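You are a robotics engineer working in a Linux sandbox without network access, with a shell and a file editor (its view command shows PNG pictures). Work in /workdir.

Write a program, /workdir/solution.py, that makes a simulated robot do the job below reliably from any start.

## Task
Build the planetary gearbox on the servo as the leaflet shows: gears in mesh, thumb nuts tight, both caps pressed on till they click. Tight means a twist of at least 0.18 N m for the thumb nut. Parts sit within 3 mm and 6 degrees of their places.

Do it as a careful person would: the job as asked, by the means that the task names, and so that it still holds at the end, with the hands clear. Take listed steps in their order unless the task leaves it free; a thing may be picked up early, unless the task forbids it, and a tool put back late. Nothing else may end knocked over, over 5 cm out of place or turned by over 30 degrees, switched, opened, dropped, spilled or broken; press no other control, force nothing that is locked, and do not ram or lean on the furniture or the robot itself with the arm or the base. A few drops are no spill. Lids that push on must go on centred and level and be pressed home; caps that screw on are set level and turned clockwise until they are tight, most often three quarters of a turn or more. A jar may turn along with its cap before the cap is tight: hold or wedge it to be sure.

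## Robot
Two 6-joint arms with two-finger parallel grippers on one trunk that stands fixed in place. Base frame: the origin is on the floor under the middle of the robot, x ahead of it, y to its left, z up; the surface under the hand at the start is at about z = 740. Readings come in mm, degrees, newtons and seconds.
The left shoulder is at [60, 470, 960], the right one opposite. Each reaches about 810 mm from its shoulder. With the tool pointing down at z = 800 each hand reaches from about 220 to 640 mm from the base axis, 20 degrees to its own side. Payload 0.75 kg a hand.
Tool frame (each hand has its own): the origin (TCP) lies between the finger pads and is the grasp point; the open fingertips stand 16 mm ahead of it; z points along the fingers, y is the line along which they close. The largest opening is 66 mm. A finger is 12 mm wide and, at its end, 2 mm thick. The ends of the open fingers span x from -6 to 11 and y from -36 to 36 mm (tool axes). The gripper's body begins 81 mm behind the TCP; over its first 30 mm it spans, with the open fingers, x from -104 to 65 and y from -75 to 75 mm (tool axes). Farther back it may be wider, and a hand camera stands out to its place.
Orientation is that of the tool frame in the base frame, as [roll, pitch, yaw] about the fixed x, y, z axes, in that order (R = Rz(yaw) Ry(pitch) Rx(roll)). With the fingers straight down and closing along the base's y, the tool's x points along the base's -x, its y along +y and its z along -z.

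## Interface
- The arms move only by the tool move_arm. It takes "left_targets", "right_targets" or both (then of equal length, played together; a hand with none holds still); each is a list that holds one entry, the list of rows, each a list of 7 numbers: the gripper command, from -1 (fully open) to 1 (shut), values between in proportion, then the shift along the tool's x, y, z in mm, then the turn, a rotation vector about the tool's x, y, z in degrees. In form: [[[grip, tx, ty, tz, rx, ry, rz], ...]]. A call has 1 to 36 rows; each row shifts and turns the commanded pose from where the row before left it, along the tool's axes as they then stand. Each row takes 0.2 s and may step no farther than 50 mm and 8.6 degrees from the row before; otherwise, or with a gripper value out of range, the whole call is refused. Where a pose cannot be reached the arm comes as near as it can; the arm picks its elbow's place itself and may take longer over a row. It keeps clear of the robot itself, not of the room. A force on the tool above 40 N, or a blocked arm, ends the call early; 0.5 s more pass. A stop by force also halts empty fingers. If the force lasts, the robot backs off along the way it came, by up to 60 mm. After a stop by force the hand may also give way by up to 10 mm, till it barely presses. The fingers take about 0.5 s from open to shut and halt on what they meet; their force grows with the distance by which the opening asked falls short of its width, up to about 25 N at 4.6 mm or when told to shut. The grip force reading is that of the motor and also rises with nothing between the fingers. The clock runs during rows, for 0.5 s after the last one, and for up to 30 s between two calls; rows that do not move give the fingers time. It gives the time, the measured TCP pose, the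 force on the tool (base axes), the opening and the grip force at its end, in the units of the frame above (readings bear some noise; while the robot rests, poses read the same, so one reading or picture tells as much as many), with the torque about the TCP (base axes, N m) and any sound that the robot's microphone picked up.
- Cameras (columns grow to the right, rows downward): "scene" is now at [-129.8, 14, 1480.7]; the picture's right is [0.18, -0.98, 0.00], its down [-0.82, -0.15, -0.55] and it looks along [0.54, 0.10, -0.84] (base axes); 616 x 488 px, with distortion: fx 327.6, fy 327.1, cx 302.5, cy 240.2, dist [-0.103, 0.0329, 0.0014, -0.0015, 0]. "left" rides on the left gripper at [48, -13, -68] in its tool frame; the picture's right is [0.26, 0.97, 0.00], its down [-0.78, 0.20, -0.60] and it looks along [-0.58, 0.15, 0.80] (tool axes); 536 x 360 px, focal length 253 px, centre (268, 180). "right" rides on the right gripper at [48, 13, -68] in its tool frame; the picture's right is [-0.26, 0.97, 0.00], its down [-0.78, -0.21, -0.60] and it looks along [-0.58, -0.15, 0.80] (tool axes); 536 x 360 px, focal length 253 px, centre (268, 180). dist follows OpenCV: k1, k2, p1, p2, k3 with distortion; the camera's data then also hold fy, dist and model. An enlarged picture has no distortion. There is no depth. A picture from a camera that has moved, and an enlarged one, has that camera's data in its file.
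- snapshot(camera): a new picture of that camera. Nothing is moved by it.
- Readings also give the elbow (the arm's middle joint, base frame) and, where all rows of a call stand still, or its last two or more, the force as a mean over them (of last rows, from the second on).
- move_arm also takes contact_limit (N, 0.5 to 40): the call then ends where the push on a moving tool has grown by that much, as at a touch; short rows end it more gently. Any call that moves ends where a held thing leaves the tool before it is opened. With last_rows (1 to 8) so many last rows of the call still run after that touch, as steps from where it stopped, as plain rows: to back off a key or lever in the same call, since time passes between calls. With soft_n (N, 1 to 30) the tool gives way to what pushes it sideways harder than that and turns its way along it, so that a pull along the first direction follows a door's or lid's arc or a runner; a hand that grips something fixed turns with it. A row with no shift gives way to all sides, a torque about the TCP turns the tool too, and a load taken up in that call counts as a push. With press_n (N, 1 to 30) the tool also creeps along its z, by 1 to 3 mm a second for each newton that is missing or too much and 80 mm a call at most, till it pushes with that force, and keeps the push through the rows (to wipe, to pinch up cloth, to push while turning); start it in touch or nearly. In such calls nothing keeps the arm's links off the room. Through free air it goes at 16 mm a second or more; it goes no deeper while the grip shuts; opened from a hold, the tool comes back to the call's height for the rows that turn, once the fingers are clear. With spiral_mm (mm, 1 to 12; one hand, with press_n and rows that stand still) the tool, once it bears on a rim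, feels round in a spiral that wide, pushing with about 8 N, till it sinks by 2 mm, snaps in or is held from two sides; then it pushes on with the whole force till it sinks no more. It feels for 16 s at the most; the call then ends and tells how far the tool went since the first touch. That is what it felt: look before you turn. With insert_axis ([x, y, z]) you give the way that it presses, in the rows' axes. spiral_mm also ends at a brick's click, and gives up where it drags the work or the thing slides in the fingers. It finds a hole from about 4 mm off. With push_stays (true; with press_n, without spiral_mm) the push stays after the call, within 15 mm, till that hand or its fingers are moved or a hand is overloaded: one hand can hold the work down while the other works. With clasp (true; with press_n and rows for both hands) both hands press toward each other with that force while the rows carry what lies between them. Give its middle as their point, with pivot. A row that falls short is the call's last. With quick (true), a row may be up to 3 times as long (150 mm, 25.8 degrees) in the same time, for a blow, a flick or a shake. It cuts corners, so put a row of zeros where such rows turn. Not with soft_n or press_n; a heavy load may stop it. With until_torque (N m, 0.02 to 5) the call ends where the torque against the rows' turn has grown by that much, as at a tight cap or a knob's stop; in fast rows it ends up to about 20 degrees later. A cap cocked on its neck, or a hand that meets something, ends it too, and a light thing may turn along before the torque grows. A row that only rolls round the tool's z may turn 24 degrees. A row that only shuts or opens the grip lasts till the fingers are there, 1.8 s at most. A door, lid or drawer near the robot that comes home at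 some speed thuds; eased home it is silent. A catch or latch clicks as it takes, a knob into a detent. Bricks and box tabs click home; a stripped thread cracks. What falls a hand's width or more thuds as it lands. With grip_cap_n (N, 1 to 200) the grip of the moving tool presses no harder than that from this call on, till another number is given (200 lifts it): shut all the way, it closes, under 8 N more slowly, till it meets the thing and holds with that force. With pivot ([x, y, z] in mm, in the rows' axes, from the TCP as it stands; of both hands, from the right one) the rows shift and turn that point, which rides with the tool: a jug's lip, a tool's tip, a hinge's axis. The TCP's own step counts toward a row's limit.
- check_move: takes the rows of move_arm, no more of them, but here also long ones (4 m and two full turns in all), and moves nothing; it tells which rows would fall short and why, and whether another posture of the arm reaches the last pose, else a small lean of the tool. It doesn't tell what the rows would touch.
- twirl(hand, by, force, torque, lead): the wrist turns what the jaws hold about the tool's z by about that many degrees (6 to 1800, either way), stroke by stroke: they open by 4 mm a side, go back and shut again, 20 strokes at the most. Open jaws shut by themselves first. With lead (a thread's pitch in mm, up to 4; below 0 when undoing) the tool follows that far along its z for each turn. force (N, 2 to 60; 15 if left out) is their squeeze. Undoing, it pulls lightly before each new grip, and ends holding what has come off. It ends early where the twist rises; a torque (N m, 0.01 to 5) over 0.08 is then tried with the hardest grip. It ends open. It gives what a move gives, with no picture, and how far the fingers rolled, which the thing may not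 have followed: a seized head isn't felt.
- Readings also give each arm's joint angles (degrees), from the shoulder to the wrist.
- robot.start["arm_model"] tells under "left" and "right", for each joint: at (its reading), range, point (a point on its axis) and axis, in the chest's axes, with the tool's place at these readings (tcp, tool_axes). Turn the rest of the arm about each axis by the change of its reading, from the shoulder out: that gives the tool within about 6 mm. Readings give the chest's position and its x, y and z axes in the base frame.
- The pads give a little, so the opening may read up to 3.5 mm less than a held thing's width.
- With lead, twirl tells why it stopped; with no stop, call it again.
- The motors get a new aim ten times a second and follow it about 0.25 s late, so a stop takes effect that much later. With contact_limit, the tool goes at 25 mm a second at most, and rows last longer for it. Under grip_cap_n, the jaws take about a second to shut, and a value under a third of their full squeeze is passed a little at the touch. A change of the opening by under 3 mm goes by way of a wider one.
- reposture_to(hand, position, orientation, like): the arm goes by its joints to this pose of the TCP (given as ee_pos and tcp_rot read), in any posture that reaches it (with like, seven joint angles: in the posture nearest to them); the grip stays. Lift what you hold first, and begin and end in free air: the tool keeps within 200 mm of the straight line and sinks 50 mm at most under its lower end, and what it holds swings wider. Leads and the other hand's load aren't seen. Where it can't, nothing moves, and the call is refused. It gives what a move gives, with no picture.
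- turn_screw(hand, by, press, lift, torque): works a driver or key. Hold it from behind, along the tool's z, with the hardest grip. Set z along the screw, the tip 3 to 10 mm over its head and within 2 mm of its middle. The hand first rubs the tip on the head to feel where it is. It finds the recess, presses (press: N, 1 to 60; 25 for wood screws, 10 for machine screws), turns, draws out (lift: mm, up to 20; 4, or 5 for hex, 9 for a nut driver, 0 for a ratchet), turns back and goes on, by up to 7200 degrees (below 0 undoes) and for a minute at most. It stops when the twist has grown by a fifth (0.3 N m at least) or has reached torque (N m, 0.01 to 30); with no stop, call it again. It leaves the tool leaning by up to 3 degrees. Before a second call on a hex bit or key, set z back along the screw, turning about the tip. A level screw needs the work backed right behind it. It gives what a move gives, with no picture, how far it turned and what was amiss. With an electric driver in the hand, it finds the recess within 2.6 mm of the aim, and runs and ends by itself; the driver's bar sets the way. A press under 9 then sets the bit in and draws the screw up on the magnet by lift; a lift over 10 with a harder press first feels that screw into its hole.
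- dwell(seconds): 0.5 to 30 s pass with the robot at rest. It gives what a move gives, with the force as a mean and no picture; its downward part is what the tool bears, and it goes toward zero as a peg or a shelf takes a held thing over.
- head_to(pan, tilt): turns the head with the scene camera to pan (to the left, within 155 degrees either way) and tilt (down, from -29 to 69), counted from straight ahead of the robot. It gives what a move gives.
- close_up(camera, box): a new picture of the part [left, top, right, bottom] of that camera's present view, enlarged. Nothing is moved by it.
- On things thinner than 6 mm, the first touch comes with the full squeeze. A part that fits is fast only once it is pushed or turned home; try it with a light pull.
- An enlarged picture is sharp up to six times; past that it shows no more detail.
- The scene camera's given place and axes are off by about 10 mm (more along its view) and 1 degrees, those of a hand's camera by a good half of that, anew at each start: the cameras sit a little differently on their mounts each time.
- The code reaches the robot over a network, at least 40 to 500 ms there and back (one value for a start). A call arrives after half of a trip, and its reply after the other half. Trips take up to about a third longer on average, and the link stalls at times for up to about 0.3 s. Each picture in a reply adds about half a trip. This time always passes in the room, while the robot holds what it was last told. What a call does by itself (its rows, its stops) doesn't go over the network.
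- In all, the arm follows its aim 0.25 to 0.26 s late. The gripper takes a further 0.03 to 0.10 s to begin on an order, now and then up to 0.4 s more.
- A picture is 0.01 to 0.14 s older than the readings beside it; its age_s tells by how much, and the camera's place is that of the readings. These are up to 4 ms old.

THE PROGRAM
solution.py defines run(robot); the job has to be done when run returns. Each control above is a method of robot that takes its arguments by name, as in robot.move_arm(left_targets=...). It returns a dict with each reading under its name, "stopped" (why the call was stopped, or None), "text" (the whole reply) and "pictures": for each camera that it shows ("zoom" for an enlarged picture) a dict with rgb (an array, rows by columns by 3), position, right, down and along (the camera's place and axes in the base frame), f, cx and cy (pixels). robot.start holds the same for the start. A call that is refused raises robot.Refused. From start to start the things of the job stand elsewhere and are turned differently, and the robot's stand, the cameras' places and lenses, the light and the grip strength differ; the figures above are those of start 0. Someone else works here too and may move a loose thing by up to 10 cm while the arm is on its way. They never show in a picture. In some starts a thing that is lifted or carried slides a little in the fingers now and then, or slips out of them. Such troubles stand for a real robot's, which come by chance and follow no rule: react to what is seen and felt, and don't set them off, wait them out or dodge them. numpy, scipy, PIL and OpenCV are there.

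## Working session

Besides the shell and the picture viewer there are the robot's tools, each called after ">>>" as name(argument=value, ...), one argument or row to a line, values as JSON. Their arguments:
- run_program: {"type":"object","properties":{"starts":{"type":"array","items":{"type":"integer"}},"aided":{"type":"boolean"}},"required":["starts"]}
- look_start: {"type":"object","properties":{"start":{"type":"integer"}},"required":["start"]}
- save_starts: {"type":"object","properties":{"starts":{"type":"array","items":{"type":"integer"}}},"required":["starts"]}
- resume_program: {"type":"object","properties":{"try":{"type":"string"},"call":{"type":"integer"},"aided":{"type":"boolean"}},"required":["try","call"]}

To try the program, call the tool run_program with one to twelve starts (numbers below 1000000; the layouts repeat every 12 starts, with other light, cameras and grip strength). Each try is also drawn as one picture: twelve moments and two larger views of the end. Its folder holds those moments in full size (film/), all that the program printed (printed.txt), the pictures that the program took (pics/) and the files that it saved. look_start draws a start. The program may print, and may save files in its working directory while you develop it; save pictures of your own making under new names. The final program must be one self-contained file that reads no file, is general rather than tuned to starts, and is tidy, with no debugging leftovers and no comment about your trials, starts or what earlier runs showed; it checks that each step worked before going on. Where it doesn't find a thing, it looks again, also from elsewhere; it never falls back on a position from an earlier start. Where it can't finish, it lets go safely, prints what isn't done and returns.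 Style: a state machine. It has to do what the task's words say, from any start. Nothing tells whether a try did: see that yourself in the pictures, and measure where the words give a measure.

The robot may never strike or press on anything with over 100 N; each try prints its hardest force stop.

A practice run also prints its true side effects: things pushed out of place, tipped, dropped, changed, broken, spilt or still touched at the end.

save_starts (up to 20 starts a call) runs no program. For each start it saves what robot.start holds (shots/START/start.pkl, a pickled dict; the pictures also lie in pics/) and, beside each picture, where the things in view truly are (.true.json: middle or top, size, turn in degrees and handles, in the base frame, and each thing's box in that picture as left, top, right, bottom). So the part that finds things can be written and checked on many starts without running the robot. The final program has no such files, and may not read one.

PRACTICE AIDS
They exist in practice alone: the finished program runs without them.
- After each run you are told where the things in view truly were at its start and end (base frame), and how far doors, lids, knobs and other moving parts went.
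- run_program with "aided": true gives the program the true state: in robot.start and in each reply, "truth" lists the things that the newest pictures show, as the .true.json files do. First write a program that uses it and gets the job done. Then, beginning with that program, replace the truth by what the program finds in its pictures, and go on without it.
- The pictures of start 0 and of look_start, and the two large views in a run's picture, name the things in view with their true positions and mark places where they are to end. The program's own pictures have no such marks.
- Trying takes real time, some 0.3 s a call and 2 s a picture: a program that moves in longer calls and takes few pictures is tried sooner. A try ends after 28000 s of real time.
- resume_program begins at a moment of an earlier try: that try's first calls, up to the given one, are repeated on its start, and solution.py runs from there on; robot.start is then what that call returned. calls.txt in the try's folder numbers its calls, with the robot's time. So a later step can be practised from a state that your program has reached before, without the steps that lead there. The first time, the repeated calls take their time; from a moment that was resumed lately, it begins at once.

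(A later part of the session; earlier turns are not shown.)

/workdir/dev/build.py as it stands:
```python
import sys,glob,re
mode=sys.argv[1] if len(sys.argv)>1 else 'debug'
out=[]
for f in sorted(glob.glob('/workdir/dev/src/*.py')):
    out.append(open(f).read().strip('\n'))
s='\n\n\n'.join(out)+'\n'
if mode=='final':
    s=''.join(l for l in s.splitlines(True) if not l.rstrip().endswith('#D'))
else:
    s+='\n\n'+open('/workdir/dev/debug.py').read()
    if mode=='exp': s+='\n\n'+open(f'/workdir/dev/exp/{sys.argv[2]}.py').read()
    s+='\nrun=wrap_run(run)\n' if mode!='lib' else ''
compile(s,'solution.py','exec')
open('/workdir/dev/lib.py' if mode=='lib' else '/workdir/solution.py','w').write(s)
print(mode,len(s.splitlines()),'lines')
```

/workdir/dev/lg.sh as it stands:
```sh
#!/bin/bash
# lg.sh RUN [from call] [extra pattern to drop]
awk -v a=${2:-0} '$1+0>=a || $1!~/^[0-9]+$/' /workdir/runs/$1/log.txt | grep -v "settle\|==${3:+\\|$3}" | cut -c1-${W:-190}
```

>>> run_program(
  starts=[120,121,122,123,112,113,126,115,128,117,130,119],
  aided=true,
)

```text
start 120: the program ran to its end; ended at 1436 s after 803 calls; force stops 0; side effects: none; picture: runs/025_start120/film.png
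truly, at the start (base frame, mm): gearbox servo middle [540.0, 120.0, 794.0], turned -90.0 degrees; ring gear middle [594.0, 287.0, 758.0], turned -74.0 degrees; flanged bush middle [575.0, 384.0, 760.0], turned 61.0 degrees; planet gear middle [661.0, 434.0, 760.0], turned 39.0 degrees; flanged bush middle [401.0, 37.0, 760.0], turned 143.0 degrees; planet gear middle [503.0, 389.0, 760.0], turned -86.0 degrees; flanged bush middle [419.0, 191.0, 760.0], turned 179.0 degrees; planet gear middle [301.0, 177.0, 751.0], turned 35.0 degrees; sun gear middle [331.0, 268.0, 755.0], turned 149.0 degrees; spacer sleeve middle [334.0, -185.0, 755.0], turned -152.0 degrees; spacer sleeve middle [324.0, 46.0, 755.0], turned 76.0 degrees; spacer sleeve middle [405.0, -172.0, 764.0], turned -119.0 degrees; gearbox cover middle [609.0, -134.0, 760.0], turned -93.0 degrees; magnet cap middle [355.0, 209.0, 747.0], turned -4.0 degrees; thumb nut middle [481.0, 308.0, 756.0], turned 139.0 degrees; thumb nut middle [348.0, -45.0, 747.0], turned 89.0 degrees
truly, at the end (base frame, mm): gearbox servo middle [529.0, 136.0, 794.0], turned -90.0 degrees; ring gear middle [530.0, 135.0, 802.0], turned -58.0 degrees; flanged bush middle [514.0, 161.0, 808.0], turned -166.0 degrees; planet gear middle [513.0, 110.0, 809.0], turned 179.0 degrees; flanged bush middle [559.0, 136.0, 808.0], turned -167.0 degrees; planet gear middle [513.0, 161.0, 809.0], turned 44.0 degrees; flanged bush middle [514.0, 110.0, 808.0], turned -121.0 degrees; planet gear middle [560.0, 137.0, 809.0], turned 73.0 degrees; sun gear middle [530.0, 136.0, 813.0], turned 128.0 degrees; spacer sleeve middle [562.0, 80.0, 808.0], turned 42.0 degrees; spacer sleeve middle [561.0, 191.0, 808.0], turned 15.0 degrees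; spacer sleeve middle [466.0, 136.0, 808.0], turned -48.0 degrees; gearbox cover middle [529.0, 135.0, 834.0], turned 30.0 degrees; magnet cap middle [529.0, 136.0, 836.0], turned -19.0 degrees; thumb nut middle [465.0, 136.0, 834.0], turned 147.0 degrees; thumb nut middle [561.0, 191.0, 834.0], turned -98.0 degrees

start 121: the program ran to its end; ended at 1746 s after 1024 calls; force stops 0; side effects: none; picture: runs/025_start121/film.png
truly, at the start (base frame, mm): gearbox servo middle [550.0, 120.0, 794.0], turned -88.0 degrees; ring gear middle [613.0, 290.0, 758.0], turned -88.0 degrees; flanged bush middle [650.0, 62.0, 760.0], turned -20.0 degrees; planet gear middle [661.0, 121.0, 760.0], turned 75.0 degrees; flanged bush middle [521.0, 391.0, 760.0], turned -155.0 degrees; planet gear middle [524.0, 301.0, 760.0], turned 173.0 degrees; flanged bush middle [414.0, 167.0, 760.0], turned 44.0 degrees; planet gear middle [279.0, 234.0, 751.0], turned 69.0 degrees; sun gear middle [337.0, 65.0, 755.0], turned 112.0 degrees; spacer sleeve middle [499.0, -121.0, 764.0], turned -79.0 degrees; spacer sleeve middle [542.0, -188.0, 764.0], turned -125.0 degrees; spacer sleeve middle [268.0, 33.0, 755.0], turned -91.0 degrees; gearbox cover middle [610.0, -66.0, 760.0], turned -88.0 degrees; magnet cap middle [351.0, 438.0, 747.0], turned 27.0 degrees; thumb nut middle [415.0, 0.0, 756.0], turned -25.0 degrees; thumb nut middle [368.0, 244.0, 747.0], turned 134.0 degrees
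truly, at the end (base frame, mm): gearbox servo middle [472.0, 185.0, 794.0], turned -91.0 degrees; ring gear middle [472.0, 186.0, 802.0], turned -92.0 degrees; flanged bush middle [457.0, 160.0, 808.0], turned -175.0 degrees; planet gear middle [457.0, 160.0, 809.0], turned -54.0 degrees; flanged bush middle [502.0, 185.0, 808.0], turned -142.0 degrees; planet gear middle [502.0, 185.0, 809.0], turned -171.0 degrees; flanged bush middle [458.0, 211.0, 808.0], turned 157.0 degrees; planet gear middle [458.0, 211.0, 809.0], turned -112.0 degrees; sun gear middle [472.0, 185.0, 813.0], turned 97.0 degrees; spacer sleeve middle [409.0, 187.0, 808.0], turned -9.0 degrees; spacer sleeve middle [503.0, 129.0, 808.0], turned 79.0 degrees; spacer sleeve middle [505.0, 240.0, 808.0], turned -41.0 degrees; gearbox cover middle [472.0, 186.0, 834.0], turned 29.0 degrees; magnet cap middle [472.0, 185.0, 836.0], turned -25.0 degrees; thumb nut middle [503.0, 129.0, 834.0], turned 122.0 degrees; thumb nut middle [505.0, 240.0, 834.0], turned -143.0 degrees
Not done: the thumb nut cannot be brought within reach
Not done: a thumb nut is not fitted
Not done: a encoder cap is not fitted

start 122: the program ran to its end; ended at 947 s after 605 calls; force stops 0; side effects: none; picture: runs/025_start122/film.png
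truly, at the start (base frame, mm): gearbox servo middle [540.0, 120.0, 794.0], turned -90.0 degrees; ring gear middle [591.0, 311.0, 758.0], turned 89.0 degrees; flanged bush middle [484.0, 446.0, 751.0], turned -133.0 degrees; planet gear middle [585.0, 443.0, 757.0], turned -170.0 degrees; flanged bush middle [414.0, 353.0, 760.0], turned -137.0 degrees; planet gear middle [326.0, 362.0, 751.0], turned -137.0 degrees; flanged bush middle [271.0, 353.0, 751.0], turned -27.0 degrees; planet gear middle [483.0, 357.0, 760.0], turned 161.0 degrees; sun gear middle [386.0, 188.0, 760.0], turned 74.0 degrees; spacer sleeve middle [474.0, -208.0, 755.0], turned 129.0 degrees; spacer sleeve middle [639.0, 88.0, 764.0], turned 75.0 degrees; spacer sleeve middle [320.0, -5.0, 755.0], turned 150.0 degrees; gearbox cover middle [595.0, -67.0, 760.0], turned -90.0 degrees; magnet cap middle [657.0, 215.0, 756.0], turned -179.0 degrees; thumb nut middle [298.0, 115.0, 747.0], turned -138.0 degrees; thumb nut middle [388.0, -243.0, 747.0], turned -36.0 degrees
truly, at the end (base frame, mm): gearbox servo middle [470.0, 169.0, 794.0], turned -93.0 degrees; ring gear middle [471.0, 169.0, 802.0], turned 85.0 degrees; flanged bush middle [454.0, 144.0, 808.0], turned 9.0 degrees; planet gear middle [455.0, 143.0, 809.0], turned -26.0 degrees; flanged bush middle [500.0, 168.0, 808.0], turned -124.0 degrees; planet gear middle [456.0, 196.0, 809.0], turned -28.0 degrees; flanged bush middle [457.0, 195.0, 808.0], turned 178.0 degrees; planet gear middle [500.0, 168.0, 809.0], turned 152.0 degrees; sun gear middle [470.0, 169.0, 813.0], turned 40.0 degrees; spacer sleeve middle [407.0, 172.0, 808.0], turned -139.0 degrees; spacer sleeve middle [639.0, 89.0, 764.0], turned 75.0 degrees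; spacer sleeve middle [505.0, 223.0, 808.0], turned 88.0 degrees; gearbox cover middle [596.0, -66.0, 760.0], turned -90.0 degrees; magnet cap middle [470.0, 169.0, 836.0], turned 167.0 degrees; thumb nut middle [298.0, 115.0, 747.0], turned -138.0 degrees; thumb nut middle [388.0, -243.0, 747.0], turned -36.0 degrees
Not done: the spacer sleeve is not where it was seen
Not done: a spacer sleeve is not fitted
Not done: a cover is not fitted
Not done: a thumb nut is not fitted
Not done: a thumb nut is not fitted
Not done: a thumb nut is not fitted
Not done: a encoder cap is not fitted

start 123: the program ran to its end; ended at 984 s after 628 calls; force stops 0; side effects: none; picture: runs/025_start123/film.png
truly, at the start (base frame, mm): gearbox servo middle [501.0, 115.0, 794.0], turned 8.0 degrees; ring gear middle [533.0, 299.0, 758.0], turned -131.0 degrees; flanged bush middle [284.0, 306.0, 751.0], turned 44.0 degrees; planet gear middle [607.0, 429.0, 760.0], turned -47.0 degrees; flanged bush middle [324.0, 143.0, 751.0], turned -53.0 degrees; planet gear middle [656.0, 160.0, 760.0], turned -117.0 degrees; flanged bush middle [407.0, 392.0, 760.0], turned 160.0 degrees; planet gear middle [757.0, 404.0, 751.0], turned 73.0 degrees; sun gear middle [422.0, 311.0, 764.0], turned 111.0 degrees; spacer sleeve middle [343.0, 306.0, 755.0], turned -160.0 degrees; spacer sleeve middle [617.0, 65.0, 764.0], turned -152.0 degrees; spacer sleeve middle [547.0, -172.0, 764.0], turned -32.0 degrees; gearbox cover middle [605.0, -64.0, 760.0], turned -8.0 degrees; magnet cap middle [510.0, 429.0, 756.0], turned 0.0 degrees; thumb nut middle [346.0, 235.0, 747.0], turned 28.0 degrees; thumb nut middle [605.0, -180.0, 756.0], turned -18.0 degrees
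truly, at the end (base frame, mm): gearbox servo middle [504.0, 203.0, 794.0], turned 13.0 degrees; ring gear middle [504.0, 203.0, 802.0], turned -134.0 degrees; flanged bush middle [533.0, 195.0, 808.0], turned 56.0 degrees; planet gear middle [498.0, 233.0, 809.0], turned -18.0 degrees; flanged bush middle [482.0, 183.0, 808.0], turned -167.0 degrees; planet gear middle [482.0, 184.0, 809.0], turned 133.0 degrees; flanged bush middle [497.0, 233.0, 808.0], turned -78.0 degrees; planet gear middle [533.0, 196.0, 809.0], turned -123.0 degrees; sun gear middle [504.0, 203.0, 813.0], turned 113.0 degrees; spacer sleeve middle [443.0, 221.0, 808.0], turned -147.0 degrees; spacer sleeve middle [621.0, 71.0, 764.0], turned -152.0 degrees; spacer sleeve middle [519.0, 141.0, 808.0], turned 155.0 degrees; gearbox cover middle [609.0, -58.0, 760.0], turned -7.0 degrees; magnet cap middle [504.0, 203.0, 836.0], turned -89.0 degrees; thumb nut middle [346.0, 235.0, 747.0], turned 28.0 degrees; thumb nut middle [610.0, -174.0, 756.0], turned -18.0 degrees
Not done: the spacer sleeve cannot be brought within reach
Not done: a spacer sleeve is not fitted
Not done: a cover is not fitted
Not done: a thumb nut is not fitted
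Not done: a thumb nut is not fitted
Not done: a thumb nut is not fitted
Not done: a encoder cap is not fitted

start 112: the program ran to its end; ended at 1007 s after 609 calls; force stops 0; side effects: none; picture: runs/025_start112/film.png
truly, at the start (base frame, mm): gearbox servo middle [540.0, 120.0, 794.0], turned -90.0 degrees; ring gear middle [536.0, 368.0, 758.0], turned 152.0 degrees; flanged bush middle [320.0, 189.0, 751.0], turned -115.0 degrees; planet gear middle [412.0, 285.0, 760.0], turned -147.0 degrees; flanged bush middle [387.0, 60.0, 751.0], turned -160.0 degrees; planet gear middle [657.0, 116.0, 760.0], turned 73.0 degrees; flanged bush middle [347.0, 104.0, 751.0], turned 168.0 degrees; planet gear middle [730.0, 417.0, 751.0], turned 175.0 degrees; sun gear middle [272.0, 183.0, 755.0], turned 165.0 degrees; spacer sleeve middle [381.0, 228.0, 747.0], turned 97.0 degrees; spacer sleeve middle [307.0, -98.0, 755.0], turned 137.0 degrees; spacer sleeve middle [350.0, -173.0, 755.0], turned -140.0 degrees; gearbox cover middle [609.0, -51.0, 760.0], turned 92.0 degrees; magnet cap middle [421.0, 414.0, 756.0], turned 96.0 degrees; thumb nut middle [546.0, -172.0, 756.0], turned 94.0 degrees; thumb nut middle [298.0, 130.0, 747.0], turned 26.0 degrees
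truly, at the end (base frame, mm): gearbox servo middle [483.0, 191.0, 794.0], turned -59.0 degrees; ring gear middle [483.0, 192.0, 802.0], turned 150.0 degrees; flanged bush middle [457.0, 206.0, 808.0], turned 78.0 degrees; planet gear middle [508.0, 206.0, 809.0], turned -73.0 degrees; flanged bush middle [508.0, 207.0, 808.0], turned -76.0 degrees; planet gear middle [657.0, 117.0, 760.0], turned 73.0 degrees; flanged bush middle [484.0, 161.0, 808.0], turned 131.0 degrees; planet gear middle [457.0, 206.0, 809.0], turned -17.0 degrees; sun gear middle [272.0, 183.0, 755.0], turned 165.0 degrees; spacer sleeve middle [381.0, 228.0, 747.0], turned 97.0 degrees; spacer sleeve middle [307.0, -98.0, 755.0], turned 137.0 degrees; spacer sleeve middle [350.0, -173.0, 755.0], turned -140.0 degrees; gearbox cover middle [610.0, -50.0, 760.0], turned 92.0 degrees; magnet cap middle [421.0, 415.0, 756.0], turned 96.0 degrees; thumb nut middle [547.0, -171.0, 756.0], turned 94.0 degrees; thumb nut middle [298.0, 130.0, 747.0], turned 26.0 degrees
Not done: the planet gear cannot be brought within reach
Not done: a planet gear is not fitted
Not done: a sun gear is not fitted
Not done: a magnet cap is not fitted
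Not done: a spacer sleeve is not fitted
Not done: a spacer sleeve is not fitted
Not done: a spacer sleeve is not fitted
Not done: a cover is not fitted
Not done: a thumb nut is not fitted
Not done: a thumb nut is not fitted
Not done: a thumb nut is not fitted
Not done: a encoder cap is not fitted

start 113: the program ran to its end; ended at 661 s after 499 calls; force stops 0; side effects: none; picture: runs/025_start113/film.png
truly, at the start (base frame, mm): gearbox servo middle [540.0, 120.0, 794.0], turned -90.0 degrees; ring gear middle [607.0, 300.0, 758.0], turned -170.0 degrees; flanged bush middle [639.0, 51.0, 760.0], turned -177.0 degrees; planet gear middle [481.0, 366.0, 760.0], turned 78.0 degrees; flanged bush middle [343.0, 30.0, 751.0], turned 141.0 degrees; planet gear middle [570.0, 397.0, 760.0], turned -90.0 degrees; flanged bush middle [318.0, 300.0, 751.0], turned 136.0 degrees; planet gear middle [461.0, 432.0, 760.0], turned 34.0 degrees; sun gear middle [668.0, 198.0, 764.0], turned 169.0 degrees; spacer sleeve middle [304.0, 58.0, 755.0], turned -135.0 degrees; spacer sleeve middle [308.0, 124.0, 755.0], turned 83.0 degrees; spacer sleeve middle [497.0, -48.0, 764.0], turned -120.0 degrees; gearbox cover middle [595.0, -67.0, 760.0], turned -90.0 degrees; magnet cap middle [332.0, 414.0, 747.0], turned -102.0 degrees; thumb nut middle [428.0, -34.0, 756.0], turned 173.0 degrees; thumb nut middle [346.0, 179.0, 747.0], turned -66.0 degrees
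truly, at the end (base frame, mm): gearbox servo middle [479.0, 170.0, 794.0], turned -94.0 degrees; ring gear middle [479.0, 171.0, 802.0], turned -164.0 degrees; flanged bush middle [640.0, 53.0, 760.0], turned -177.0 degrees; planet gear middle [481.0, 367.0, 760.0], turned 78.0 degrees; flanged bush middle [466.0, 197.0, 808.0], turned -45.0 degrees; planet gear middle [570.0, 399.0, 760.0], turned -90.0 degrees; flanged bush middle [509.0, 168.0, 808.0], turned 151.0 degrees; planet gear middle [461.0, 433.0, 760.0], turned 34.0 degrees; sun gear middle [604.0, 321.0, 764.0], turned 169.0 degrees; spacer sleeve middle [304.0, 58.0, 755.0], turned -135.0 degrees; spacer sleeve middle [308.0, 124.0, 755.0], turned 83.0 degrees; spacer sleeve middle [498.0, -47.0, 764.0], turned -120.0 degrees; gearbox cover middle [596.0, -65.0, 760.0], turned -90.0 degrees; magnet cap middle [332.0, 414.0, 747.0], turned -102.0 degrees; thumb nut middle [429.0, -33.0, 756.0], turned 173.0 degrees; thumb nut middle [346.0, 179.0, 747.0], turned -66.0 degrees
Not done: no flanged bush is to be seen
Not done: a flanged bush is not fitted
Not done: a planet gear is not fitted
Not done: a planet gear is not fitted
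Not done: a planet gear is not fitted
Not done: a sun gear is not fitted
Not done: a magnet cap is not fitted
Not done: a spacer sleeve is not fitted
Not done: a spacer sleeve is not fitted
Not done: a spacer sleeve is not fitted
Not done: a cover is not fitted
Not done: a thumb nut is not fitted
Not done: a thumb nut is not fitted
Not done: a thumb nut is not fitted
Not done: a encoder cap is not fitted

start 126: the program ran to its end; ended at 1557 s after 869 calls; force stops 0; side effects: none; picture: runs/025_start126/film.png
truly, at the start (base frame, mm): gearbox servo middle [530.0, 112.0, 794.0], turned -91.0 degrees; ring gear middle [600.0, 278.0, 758.0], turned -91.0 degrees; flanged bush middle [395.0, 443.0, 751.0], turned 104.0 degrees; planet gear middle [765.0, 431.0, 751.0], turned 128.0 degrees; flanged bush middle [274.0, -2.0, 751.0], turned -162.0 degrees; planet gear middle [438.0, 411.0, 760.0], turned -90.0 degrees; flanged bush middle [511.0, 353.0, 760.0], turned -15.0 degrees; planet gear middle [408.0, 187.0, 760.0], turned 18.0 degrees; sun gear middle [309.0, 174.0, 755.0], turned -167.0 degrees; spacer sleeve middle [420.0, -131.0, 764.0], turned -21.0 degrees; spacer sleeve middle [645.0, 145.0, 764.0], turned 128.0 degrees; spacer sleeve middle [653.0, 26.0, 764.0], turned -125.0 degrees; gearbox cover middle [575.0, -124.0, 760.0], turned 4.0 degrees; magnet cap middle [476.0, 366.0, 756.0], turned 16.0 degrees; thumb nut middle [311.0, -128.0, 747.0], turned -19.0 degrees; thumb nut middle [452.0, -2.0, 756.0], turned -114.0 degrees
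truly, at the end (base frame, mm): gearbox servo middle [527.0, 128.0, 794.0], turned -90.0 degrees; ring gear middle [528.0, 128.0, 802.0], turned -132.0 degrees; flanged bush middle [512.0, 102.0, 808.0], turned -49.0 degrees; planet gear middle [513.0, 102.0, 809.0], turned 69.0 degrees; flanged bush middle [512.0, 154.0, 808.0], turned 22.0 degrees; planet gear middle [558.0, 129.0, 809.0], turned -110.0 degrees; flanged bush middle [557.0, 128.0, 808.0], turned 5.0 degrees; planet gear middle [513.0, 154.0, 809.0], turned 159.0 degrees; sun gear middle [527.0, 128.0, 813.0], turned -174.0 degrees; spacer sleeve middle [464.0, 128.0, 808.0], turned 54.0 degrees; spacer sleeve middle [559.0, 73.0, 808.0], turned 134.0 degrees; spacer sleeve middle [559.0, 183.0, 808.0], turned 147.0 degrees; gearbox cover middle [527.0, 129.0, 834.0], turned 30.0 degrees; magnet cap middle [527.0, 128.0, 836.0], turned -31.0 degrees; thumb nut middle [463.0, 128.0, 834.0], turned 57.0 degrees; thumb nut middle [559.0, 73.0, 834.0], turned 18.0 degrees

start 115: the program ran to its end; ended at 978 s after 661 calls; force stops 0; side effects: none; picture: runs/025_start115/film.png
truly, at the start (base frame, mm): gearbox servo middle [483.0, 138.0, 794.0], turned 90.0 degrees; ring gear middle [558.0, 296.0, 758.0], turned 173.0 degrees; flanged bush middle [584.0, 151.0, 760.0], turned -176.0 degrees; planet gear middle [618.0, 414.0, 760.0], turned -46.0 degrees; flanged bush middle [676.0, 196.0, 760.0], turned 96.0 degrees; planet gear middle [682.0, 445.0, 756.0], turned 90.0 degrees; flanged bush middle [674.0, 61.0, 760.0], turned -57.0 degrees; planet gear middle [343.0, 207.0, 751.0], turned 16.0 degrees; sun gear middle [357.0, 281.0, 755.0], turned 53.0 degrees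; spacer sleeve middle [476.0, 308.0, 764.0], turned -174.0 degrees; spacer sleeve middle [444.0, -94.0, 764.0], turned -33.0 degrees; spacer sleeve middle [376.0, 1.0, 755.0], turned -12.0 degrees; gearbox cover middle [610.0, -73.0, 760.0], turned -90.0 degrees; magnet cap middle [296.0, 294.0, 747.0], turned -132.0 degrees; thumb nut middle [581.0, -207.0, 752.0], turned -174.0 degrees; thumb nut middle [323.0, -148.0, 747.0], turned 1.0 degrees
truly, at the end (base frame, mm): gearbox servo middle [479.0, 226.0, 794.0], turned 83.0 degrees; ring gear middle [479.0, 226.0, 802.0], turned 177.0 degrees; flanged bush middle [449.0, 230.0, 808.0], turned 11.0 degrees; planet gear middle [621.0, 416.0, 760.0], turned -46.0 degrees; flanged bush middle [497.0, 250.0, 808.0], turned -172.0 degrees; planet gear middle [683.0, 446.0, 756.0], turned 94.0 degrees; flanged bush middle [676.0, 63.0, 760.0], turned -57.0 degrees; planet gear middle [343.0, 207.0, 751.0], turned 16.0 degrees; sun gear middle [357.0, 281.0, 755.0], turned 53.0 degrees; spacer sleeve middle [478.0, 336.0, 764.0], turned -174.0 degrees; spacer sleeve middle [446.0, -92.0, 764.0], turned -33.0 degrees; spacer sleeve middle [376.0, 1.0, 755.0], turned -12.0 degrees; gearbox cover middle [612.0, -71.0, 760.0], turned -90.0 degrees; magnet cap middle [296.0, 294.0, 747.0], turned -132.0 degrees; thumb nut middle [581.0, -207.0, 751.0], turned -171.0 degrees; thumb nut middle [323.0, -148.0, 747.0], turned 1.0 degrees
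Not done: no flanged bush is to be seen
Not done: a flanged bush is not fitted
Not done: a planet gear is not fitted
Not done: a planet gear is not fitted
Not done: a planet gear is not fitted
Not done: a sun gear is not fitted
Not done: a magnet cap is not fitted
Not done: a spacer sleeve is not fitted
Not done: a spacer sleeve is not fitted
Not done: a spacer sleeve is not fitted
Not done: a cover is not fitted
Not done: a thumb nut is not fitted
Not done: a thumb nut is not fitted
Not done: a thumb nut is not fitted
Not done: a encoder cap is not fitted

start 128: the program ran to its end; ended at 1180 s after 710 calls; force stops 0; side effects: none; picture: runs/025_start128/film.png
truly, at the start (base frame, mm): gearbox servo middle [540.0, 120.0, 794.0], turned -90.0 degrees; ring gear middle [608.0, 288.0, 758.0], turned -90.0 degrees; flanged bush middle [429.0, -38.0, 760.0], turned -156.0 degrees; planet gear middle [319.0, 307.0, 751.0], turned 124.0 degrees; flanged bush middle [285.0, 154.0, 751.0], turned -152.0 degrees; planet gear middle [695.0, 447.0, 751.0], turned -100.0 degrees; flanged bush middle [387.0, 289.0, 751.0], turned -107.0 degrees; planet gear middle [632.0, 433.0, 760.0], turned 108.0 degrees; sun gear middle [429.0, 105.0, 764.0], turned 122.0 degrees; spacer sleeve middle [387.0, 215.0, 755.0], turned 5.0 degrees; spacer sleeve middle [647.0, 125.0, 764.0], turned 48.0 degrees; spacer sleeve middle [376.0, -25.0, 755.0], turned 54.0 degrees; gearbox cover middle [595.0, -67.0, 760.0], turned -90.0 degrees; magnet cap middle [575.0, 397.0, 756.0], turned -64.0 degrees; thumb nut middle [432.0, 43.0, 756.0], turned 102.0 degrees; thumb nut middle [347.0, 103.0, 747.0], turned -115.0 degrees
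truly, at the end (base frame, mm): gearbox servo middle [473.0, 166.0, 794.0], turned -94.0 degrees; ring gear middle [472.0, 167.0, 802.0], turned -83.0 degrees; flanged bush middle [456.0, 141.0, 808.0], turned -174.0 degrees; planet gear middle [503.0, 163.0, 809.0], turned 142.0 degrees; planet gear middle [457.0, 141.0, 809.0], turned -114.0 degrees; flanged bush middle [503.0, 164.0, 808.0], turned -77.0 degrees; planet gear middle [461.0, 194.0, 809.0], turned 143.0 degrees; sun gear middle [473.0, 167.0, 813.0], turned 68.0 degrees; spacer sleeve middle [509.0, 220.0, 808.0], turned -96.0 degrees; spacer sleeve middle [409.0, 171.0, 808.0], turned -62.0 degrees; spacer sleeve middle [372.0, 9.0, 748.0], turned 6.0 degrees; gearbox cover middle [596.0, -66.0, 760.0], turned -90.0 degrees; magnet cap middle [473.0, 166.0, 836.0], turned -120.0 degrees; thumb nut middle [433.0, 44.0, 756.0], turned 102.0 degrees; thumb nut middle [347.0, 103.0, 747.0], turned -115.0 degrees; thumb nut middle [345.0, -87.0, 747.0], turned 155.0 degrees
Not done: the spacer sleeve is not where it was seen
Not done: a spacer sleeve is not fitted
Not done: a cover is not fitted
Not done: a thumb nut is not fitted
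Not done: a thumb nut is not fitted
Not done: a thumb nut is not fitted
Not done: a encoder cap is not fitted

start 117: the program ran to its end; ended at 918 s after 600 calls; force stops 0; side effects: none; picture: runs/025_start117/film.png
truly, at the start (base frame, mm): gearbox servo middle [540.0, 120.0, 794.0], turned -90.0 degrees; ring gear middle [590.0, 295.0, 758.0], turned -179.0 degrees; flanged bush middle [413.0, 207.0, 760.0], turned -13.0 degrees; planet gear middle [666.0, 424.0, 760.0], turned -166.0 degrees; flanged bush middle [345.0, 212.0, 751.0], turned -106.0 degrees; planet gear middle [559.0, 433.0, 760.0], turned -1.0 degrees; planet gear middle [405.0, 445.0, 757.0], turned -91.0 degrees; sun gear middle [311.0, 277.0, 755.0], turned 99.0 degrees; spacer sleeve middle [391.0, -199.0, 755.0], turned 137.0 degrees; spacer sleeve middle [677.0, 91.0, 764.0], turned 166.0 degrees; spacer sleeve middle [391.0, 5.0, 755.0], turned 15.0 degrees; gearbox cover middle [595.0, -67.0, 760.0], turned -90.0 degrees; magnet cap middle [470.0, 281.0, 756.0], turned -21.0 degrees; thumb nut middle [331.0, 91.0, 747.0], turned -180.0 degrees; thumb nut middle [358.0, -47.0, 747.0], turned 116.0 degrees; thumb nut middle [418.0, 101.0, 756.0], turned -168.0 degrees
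truly, at the end (base frame, mm): gearbox servo middle [485.0, 181.0, 794.0], turned -92.0 degrees; ring gear middle [485.0, 180.0, 802.0], turned -172.0 degrees; flanged bush middle [469.0, 156.0, 808.0], turned -94.0 degrees; planet gear middle [515.0, 181.0, 809.0], turned 154.0 degrees; flanged bush middle [472.0, 207.0, 808.0], turned 81.0 degrees; planet gear middle [472.0, 208.0, 809.0], turned 20.0 degrees; flanged bush middle [515.0, 180.0, 808.0], turned 4.0 degrees; planet gear middle [468.0, 156.0, 809.0], turned 111.0 degrees; sun gear middle [485.0, 180.0, 813.0], turned 74.0 degrees; spacer sleeve middle [515.0, 124.0, 808.0], turned -25.0 degrees; spacer sleeve middle [679.0, 94.0, 764.0], turned 166.0 degrees; spacer sleeve middle [421.0, 183.0, 808.0], turned 67.0 degrees; gearbox cover middle [597.0, -64.0, 760.0], turned -90.0 degrees; magnet cap middle [485.0, 181.0, 836.0], turned -16.0 degrees; thumb nut middle [331.0, 91.0, 747.0], turned -180.0 degrees; thumb nut middle [358.0, -47.0, 747.0], turned 116.0 degrees
Not done: the spacer sleeve cannot be brought within reach
Not done: a spacer sleeve is not fitted
Not done: a cover is not fitted
Not done: a thumb nut is not fitted
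Not done: a thumb nut is not fitted
Not done: a thumb nut is not fitted
Not done: a encoder cap is not fitted

start 130: the program ran to its end; ended at 706 s after 526 calls; force stops 0; side effects: none; picture: runs/025_start130/film.png
truly, at the start (base frame, mm): gearbox servo middle [540.0, 120.0, 794.0], turned -90.0 degrees; ring gear middle [608.0, 288.0, 758.0], turned -90.0 degrees; flanged bush middle [426.0, 418.0, 760.0], turned -123.0 degrees; planet gear middle [741.0, 426.0, 751.0], turned -98.0 degrees; flanged bush middle [469.0, -39.0, 760.0], turned 48.0 degrees; planet gear middle [421.0, 266.0, 760.0], turned 146.0 degrees; flanged bush middle [668.0, 111.0, 760.0], turned 67.0 degrees; planet gear middle [651.0, 198.0, 760.0], turned 153.0 degrees; sun gear middle [653.0, 392.0, 764.0], turned 40.0 degrees; spacer sleeve middle [424.0, -110.0, 764.0], turned 74.0 degrees; spacer sleeve middle [407.0, 86.0, 764.0], turned 87.0 degrees; spacer sleeve middle [312.0, -1.0, 755.0], turned -133.0 degrees; gearbox cover middle [595.0, -67.0, 760.0], turned -90.0 degrees; magnet cap middle [432.0, 319.0, 756.0], turned -43.0 degrees; thumb nut middle [348.0, 45.0, 747.0], turned 136.0 degrees; thumb nut middle [422.0, 193.0, 756.0], turned 137.0 degrees
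truly, at the end (base frame, mm): gearbox servo middle [481.0, 170.0, 794.0], turned -87.0 degrees; ring gear middle [476.0, 170.0, 804.0], turned -95.0 degrees; flanged bush middle [465.0, 195.0, 808.0], turned 8.0 degrees; planet gear middle [741.0, 426.0, 751.0], turned -98.0 degrees; flanged bush middle [467.0, 143.0, 808.0], turned 5.0 degrees; planet gear middle [421.0, 266.0, 760.0], turned 145.0 degrees; flanged bush middle [668.0, 111.0, 760.0], turned 67.0 degrees; planet gear middle [651.0, 198.0, 760.0], turned 153.0 degrees; sun gear middle [653.0, 392.0, 764.0], turned 40.0 degrees; spacer sleeve middle [424.0, -110.0, 764.0], turned 74.0 degrees; spacer sleeve middle [407.0, 86.0, 764.0], turned 87.0 degrees; spacer sleeve middle [312.0, -1.0, 755.0], turned -133.0 degrees; gearbox cover middle [595.0, -67.0, 760.0], turned -90.0 degrees; magnet cap middle [432.0, 319.0, 756.0], turned -43.0 degrees; thumb nut middle [348.0, 45.0, 747.0], turned 136.0 degrees; thumb nut middle [374.0, 213.0, 747.0], turned 137.0 degrees
Not done: no flanged bush is to be seen
Not done: a flanged bush is not fitted
Not done: a planet gear is not fitted
Not done: a planet gear is not fitted
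Not done: a planet gear is not fitted
Not done: a sun gear is not fitted
Not done: a magnet cap is not fitted
Not done: a spacer sleeve is not fitted
Not done: a spacer sleeve is not fitted
Not done: a spacer sleeve is not fitted
Not done: a cover is not fitted
Not done: a thumb nut is not fitted
Not done: a thumb nut is not fitted
Not done: a thumb nut is not fitted
Not done: a encoder cap is not fitted

start 119: the program ran to its end; ended at 1179 s after 885 calls; force stops 0; side effects: none; picture: runs/025_start119/film.png
truly, at the start (base frame, mm): gearbox servo middle [540.0, 120.0, 794.0], turned -90.0 degrees; ring gear middle [608.0, 288.0, 758.0], turned -90.0 degrees; flanged bush middle [533.0, 6.0, 760.0], turned 17.0 degrees; planet gear middle [292.0, 244.0, 751.0], turned 129.0 degrees; flanged bush middle [355.0, 285.0, 751.0], turned -116.0 degrees; planet gear middle [498.0, 444.0, 757.0], turned -113.0 degrees; flanged bush middle [456.0, 298.0, 760.0], turned -49.0 degrees; planet gear middle [770.0, 369.0, 751.0], turned 88.0 degrees; sun gear middle [661.0, 137.0, 764.0], turned 79.0 degrees; spacer sleeve middle [370.0, -27.0, 755.0], turned -71.0 degrees; spacer sleeve middle [409.0, 185.0, 764.0], turned -11.0 degrees; spacer sleeve middle [366.0, 95.0, 755.0], turned 148.0 degrees; gearbox cover middle [607.0, -144.0, 760.0], turned 175.0 degrees; magnet cap middle [652.0, 208.0, 756.0], turned 45.0 degrees; thumb nut middle [481.0, -186.0, 756.0], turned 146.0 degrees; thumb nut middle [426.0, 90.0, 756.0], turned 144.0 degrees
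truly, at the end (base frame, mm): gearbox servo middle [492.0, 185.0, 794.0], turned -93.0 degrees; ring gear middle [492.0, 185.0, 802.0], turned -107.0 degrees; flanged bush middle [476.0, 160.0, 808.0], turned -37.0 degrees; planet gear middle [522.0, 184.0, 809.0], turned 150.0 degrees; flanged bush middle [522.0, 184.0, 808.0], turned -102.0 degrees; planet gear middle [501.0, 450.0, 756.0], turned -106.0 degrees; flanged bush middle [479.0, 212.0, 808.0], turned 129.0 degrees; planet gear middle [479.0, 212.0, 809.0], turned -54.0 degrees; sun gear middle [666.0, 141.0, 764.0], turned 79.0 degrees; spacer sleeve middle [370.0, -27.0, 755.0], turned -71.0 degrees; spacer sleeve middle [375.0, 180.0, 755.0], turned -11.0 degrees; spacer sleeve middle [366.0, 95.0, 755.0], turned 148.0 degrees; gearbox cover middle [611.0, -140.0, 760.0], turned 174.0 degrees; magnet cap middle [657.0, 212.0, 756.0], turned 45.0 degrees; thumb nut middle [485.0, -182.0, 756.0], turned 146.0 degrees; thumb nut middle [431.0, 94.0, 756.0], turned 144.0 degrees
Not done: no planet gear is to be seen
Not done: a planet gear is not fitted
Not done: a sun gear is not fitted
Not done: a magnet cap is not fitted
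Not done: a spacer sleeve is not fitted
Not done: a spacer sleeve is not fitted
Not done: a spacer sleeve is not fitted
Not done: a cover is not fitted
Not done: a thumb nut is not fitted
Not done: a thumb nut is not fitted
Not done: a thumb nut is not fitted
Not done: a encoder cap is not fitted
```

```bash
cd /workdir/dev; for s in 120 121 122 123 112 113 126 115 128 117 130 119; do echo "== $s $(tail -1 ../runs/025_start$s/log.txt)"; grep -h "TROUBLE\|rethink" ../runs/025_start$s/log.txt | sed 's/^ *\([0-9]*\) *[0-9.]* /\1 /; s/TROUBLE/T/; s/the //' | awk '{k=$0; sub(/^[0-9]+ /,"",k); if(k==p){n++} else {if(p!="")printf "%s %s x%d; ",f,p,n; p=k;n=1;f=$1}} END{printf "%s %s x%d\n",f,p,n}' | cut -c1-700; done
```

```text
== 120  803 1435.8 real 3143 s, cpu 56 s
  x0
== 121 1024 1746.1 real 3310 s, cpu 85 s
491 T left arm cannot get there x1; 598 T left arm was stopped on its way x1; 795 T fingers missed the thumb nut x1; 818 T thumb nut cannot be brought within reach x1; 846 T thumb nut is not where it was seen x1; 883 T thumb nut cannot be brought within reach x6
== 122  605  946.9 real 1703 s, cpu 93 s
217 rethink planet gear lies otherwise than it seemed x1; 251 rethink sun gear lies otherwise than it seemed x1; 397 rethink spacer sleeve lies otherwise than it seemed x1; 397 T spacer sleeve cannot be brought within reach x4; 464 T spacer sleeve is not where it was seen x2; 533 T spacer sleeve cannot be brought within reach x2; 599 T spacer sleeve is not where it was seen x1
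== 123  628  983.6 real 1812 s, cpu 92 s
182 rethink planet gear lies otherwise than it seemed x1; 376 T spacer sleeve cannot be brought within reach x3; 433 T spacer sleeve is not where it was seen x2; 532 T spacer sleeve cannot be brought within reach x1; 561 T spacer sleeve is not where it was seen x2; 622 T spacer sleeve cannot be brought within reach x1
== 112  609 1006.4 real 1386 s, cpu 75 s
80 T ring gear is not where it was seen x1; 225 T planet gear cannot be brought within reach x4; 366 T no planet gear is to be seen x2; 486 T planet gear cannot be brought within reach x1; 554 T no planet gear is to be seen x1; 605 T planet gear cannot be brought within reach x1
== 113  499  661.0 real 1052 s, cpu 87 s
142 T flanged bush cannot be brought within reach x5; 308 T no flanged bush is to be seen x2; 424 T flanged bush is not where it was seen x1; 494 T no flanged bush is to be seen x1
== 126  869 1556.7 real 3170 s, cpu 68 s
117 T flanged bush is not where it was seen x1
== 115  661  977.6 real 1478 s, cpu 103 s
223 T flanged bush cannot be brought within reach x3; 316 T no flanged bush is to be seen x6
== 128  710 1180.1 real 1746 s, cpu 109 s
366 T left arm was stopped on its way x1; 382 rethink spacer sleeve lies otherwise than it seemed x2; 424 T spacer sleeve cannot be brought within reach x1; 462 T spacer sleeve is not where it was seen x2; 511 T spacer sleeve cannot be brought within reach x2; 580 T spacer sleeve is not where it was seen x4
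== 117  600  917.7 real 1669 s, cpu 99 s
222 rethink planet gear lies otherwise than it seemed x1; 387 T spacer sleeve cannot be brought within reach x3; 439 T spacer sleeve is not where it was seen x3; 539 T spacer sleeve cannot be brought within reach x1; 573 T spacer sleeve is not where it was seen x1; 595 T spacer sleeve cannot be brought within reach x1
== 130  526  706.5 real 1205 s, cpu 98 s
108 T servo is not where it was x1; 132 T ring gear does not go on x1; 231 T flanged bush cannot be brought within reach x3; 270 T flanged bush is not where it was seen x1; 339 T no flanged bush is to be seen x1; 381 rethink flanged bush lies otherwise than it seemed x1; 381 T flanged bush cannot be brought within reach x3; 521 T no flanged bush is to be seen x1
== 119  885 1179.1 real 1756 s, cpu 113 s
222 rethink planet gear lies otherwise than it seemed x1; 225 T planet gear is not where it was seen x1; 241 rethink planet gear lies otherwise than it seemed x1; 244 T planet gear is not where it was seen x1; 359 T no planet gear is to be seen x2; 476 T planet gear cannot be brought within reach x1; 545 T no planet gear is to be seen x6
```

```bash
cd /workdir/dev; python3 build.py lib; cat t_plan.py; W=330 ./lg.sh 025_start122 380 | head -24; ls ../runs/025_start122/ck | sort -n | tr '\n' ' ' | cut -c1-400
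```

```text
lib 2049 lines
import time
from lib import *
c,tag=restore(None,'/workdir/runs/011_start0/ck/182.pkl'); c.__class__=Job; c.reserved=[]
for p in c.parts:
    t=time.time(); b=c.plan_ferry(p); 
    if b:
        g=b[1]; l=c.landing(g.arm,p,inv(g.pose)@p.pose,g.backed(HOVER)); print(p.kind.name,p.middle.round(),g.arm.side,'tilt',g.tilt,'cost %.1f %.1f'%(g.cost,b[0]),l[1][:3,3].round(),g.arm.solve(l[1]).round(),'%.1fs'%(time.time()-t))
    else: print(p.kind.name,None,'%.1fs'%(time.time()-t))
 380  657.9 load 0.73 0.56 shift [ 0.02  0.3  -0.29 -0.07  0.19 -0.19] pose [ 0.01 -0.01 -1.   -1.08  0.33 34.39]
 381  657.9 servo 0.70 0.36 shift [ 0.53  0.47  0.94 -0.19  0.01 -0.02]
 385  665.2 lower spacer sleeve 82.13 0.00 foot [ 0.55  0.73 81.94] lean 0.06 [0.6 0.2 1.6] 13.60
 386  667.3 lower spacer sleeve 72.94 0.00 foot [-0.27  0.2  72.63] lean 0.16 [ 0.8 -0.8  0.8] 13.60
 387  669.4 lower spacer sleeve 63.63 0.00 foot [ 0.16  0.28 63.21] lean 0.07 [ 0.5 -1.   0.8] 13.60
 388  671.5 lower spacer sleeve 54.21 0.00 foot [ 0.04  0.64 54.29] lean 0.04 [ 0.6 -0.2  0.9] 13.60
 389  673.6 lower spacer sleeve 45.29 0.00 foot [ 0.75 -0.02 45.54] lean 0.27 [-0.5  0.4  0.6] 13.60
 390  675.3 lower spacer sleeve 40.50 0.00 foot [ 1.13  0.09 42.96] lean 0.12 [-2.   1.6  8.9] 13.60
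 393  678.3 servo 0.66 0.50 shift [ 0.09 -0.77  0.39  0.03 -0.15  0.62]
 394  678.3 seated spacer sleeve 0.72 120.11 0.54 [0.32 0.72 0.2 ] 0.39
 394  678.3 [('gearbox s', [470.0, 169.0, 794.0], 0, -93.0)] [('spacer sl', [407.0, 172.0, 808.0], 0, -139.0), ('spacer sl', [639.0, 89.0, 764.0], 0, 75.0), ('spacer sl', [505.0, 223.0, 808.0], 0, 88.0)]
 394  678.3 grasp left spacer sleeve [637.13  81.96 762.31] 116.08 -34 46.73 land
 397  685.5 inspect spacer sleeve 0.52 moved [-0.69 -0.64 -0.31] lean 0.11 z -0.82
 397  685.5 rethink the spacer sleeve lies otherwise than it seemed
 397  685.5 TROUBLE the spacer sleeve cannot be brought within reach
 404  698.2 track servo 0.70 1.00 [-0.17 -0.2  -0.16  0.08  0.09 -0.39]
 410  698.2 survey cover[592. -73. 758.] 0.94; thumb n[296. 111. 745.] 0.79; thumb n[330.  40. 746.] 0.78; encoder[ 388. -100.  756.] 0.46; thumb n[ 382. -248.  746.] 0.68; spacer [636.  81. 762.] 0.52;
 410  698.2 TROUBLE the spacer sleeve cannot be brought within reach
 415  707.5 track servo 0.71 1.00 [ 0.11  0.1  -0.67  0.11  0.05 -0.38]
 421  707.5 survey cover[592. -73. 758.] 0.94; thumb n[296. 111. 745.] 0.79; thumb n[330.  40. 746.] 0.78; encoder[ 388. -100.  756.] 0.46; thumb n[ 382. -248.  746.] 0.68; spacer [636.  81. 762.] 0.52;
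 421  707.5 TROUBLE the spacer sleeve cannot be brought within reach
 426  716.9 track servo 0.71 1.00 [ 0.12  0.1  -0.67  0.11  0.05 -0.38]
 432  716.9 survey cover[592. -73. 758.] 0.94; thumb n[296. 111. 745.] 0.79; thumb n[330.  40. 746.] 0.78; encoder[ 388. -100.  756.] 0.46; thumb n[ 382. -248.  746.] 0.68;
 433  716.9 track servo 0.71 1.00 [ 0.12  0.1  -0.67  0.11  0.04 -0.38]
0.pkl 42.pkl 49.pkl 66.pkl 77.pkl 88.pkl 97.pkl 100.pkl 102.pkl 109.pkl 119.pkl 124.pkl 126.pkl 133.pkl 139.pkl 145.pkl 147.pkl 159.pkl 166.pkl 171.pkl 173.pkl 183.pkl 188.pkl 193.pkl 195.pkl 202.pkl 207.pkl 212.pkl 214.pkl 217.pkl 228.pkl 236.pkl 246.pkl 248.pkl 251.pkl 260.pkl 266.pkl 275.pkl 277.pkl 285.pkl 293.pkl 303.pkl 314.pkl 318.pkl 320.pkl 328.pkl 337.pkl 345.pkl 347.pkl 356.pkl 363.pkl 
```

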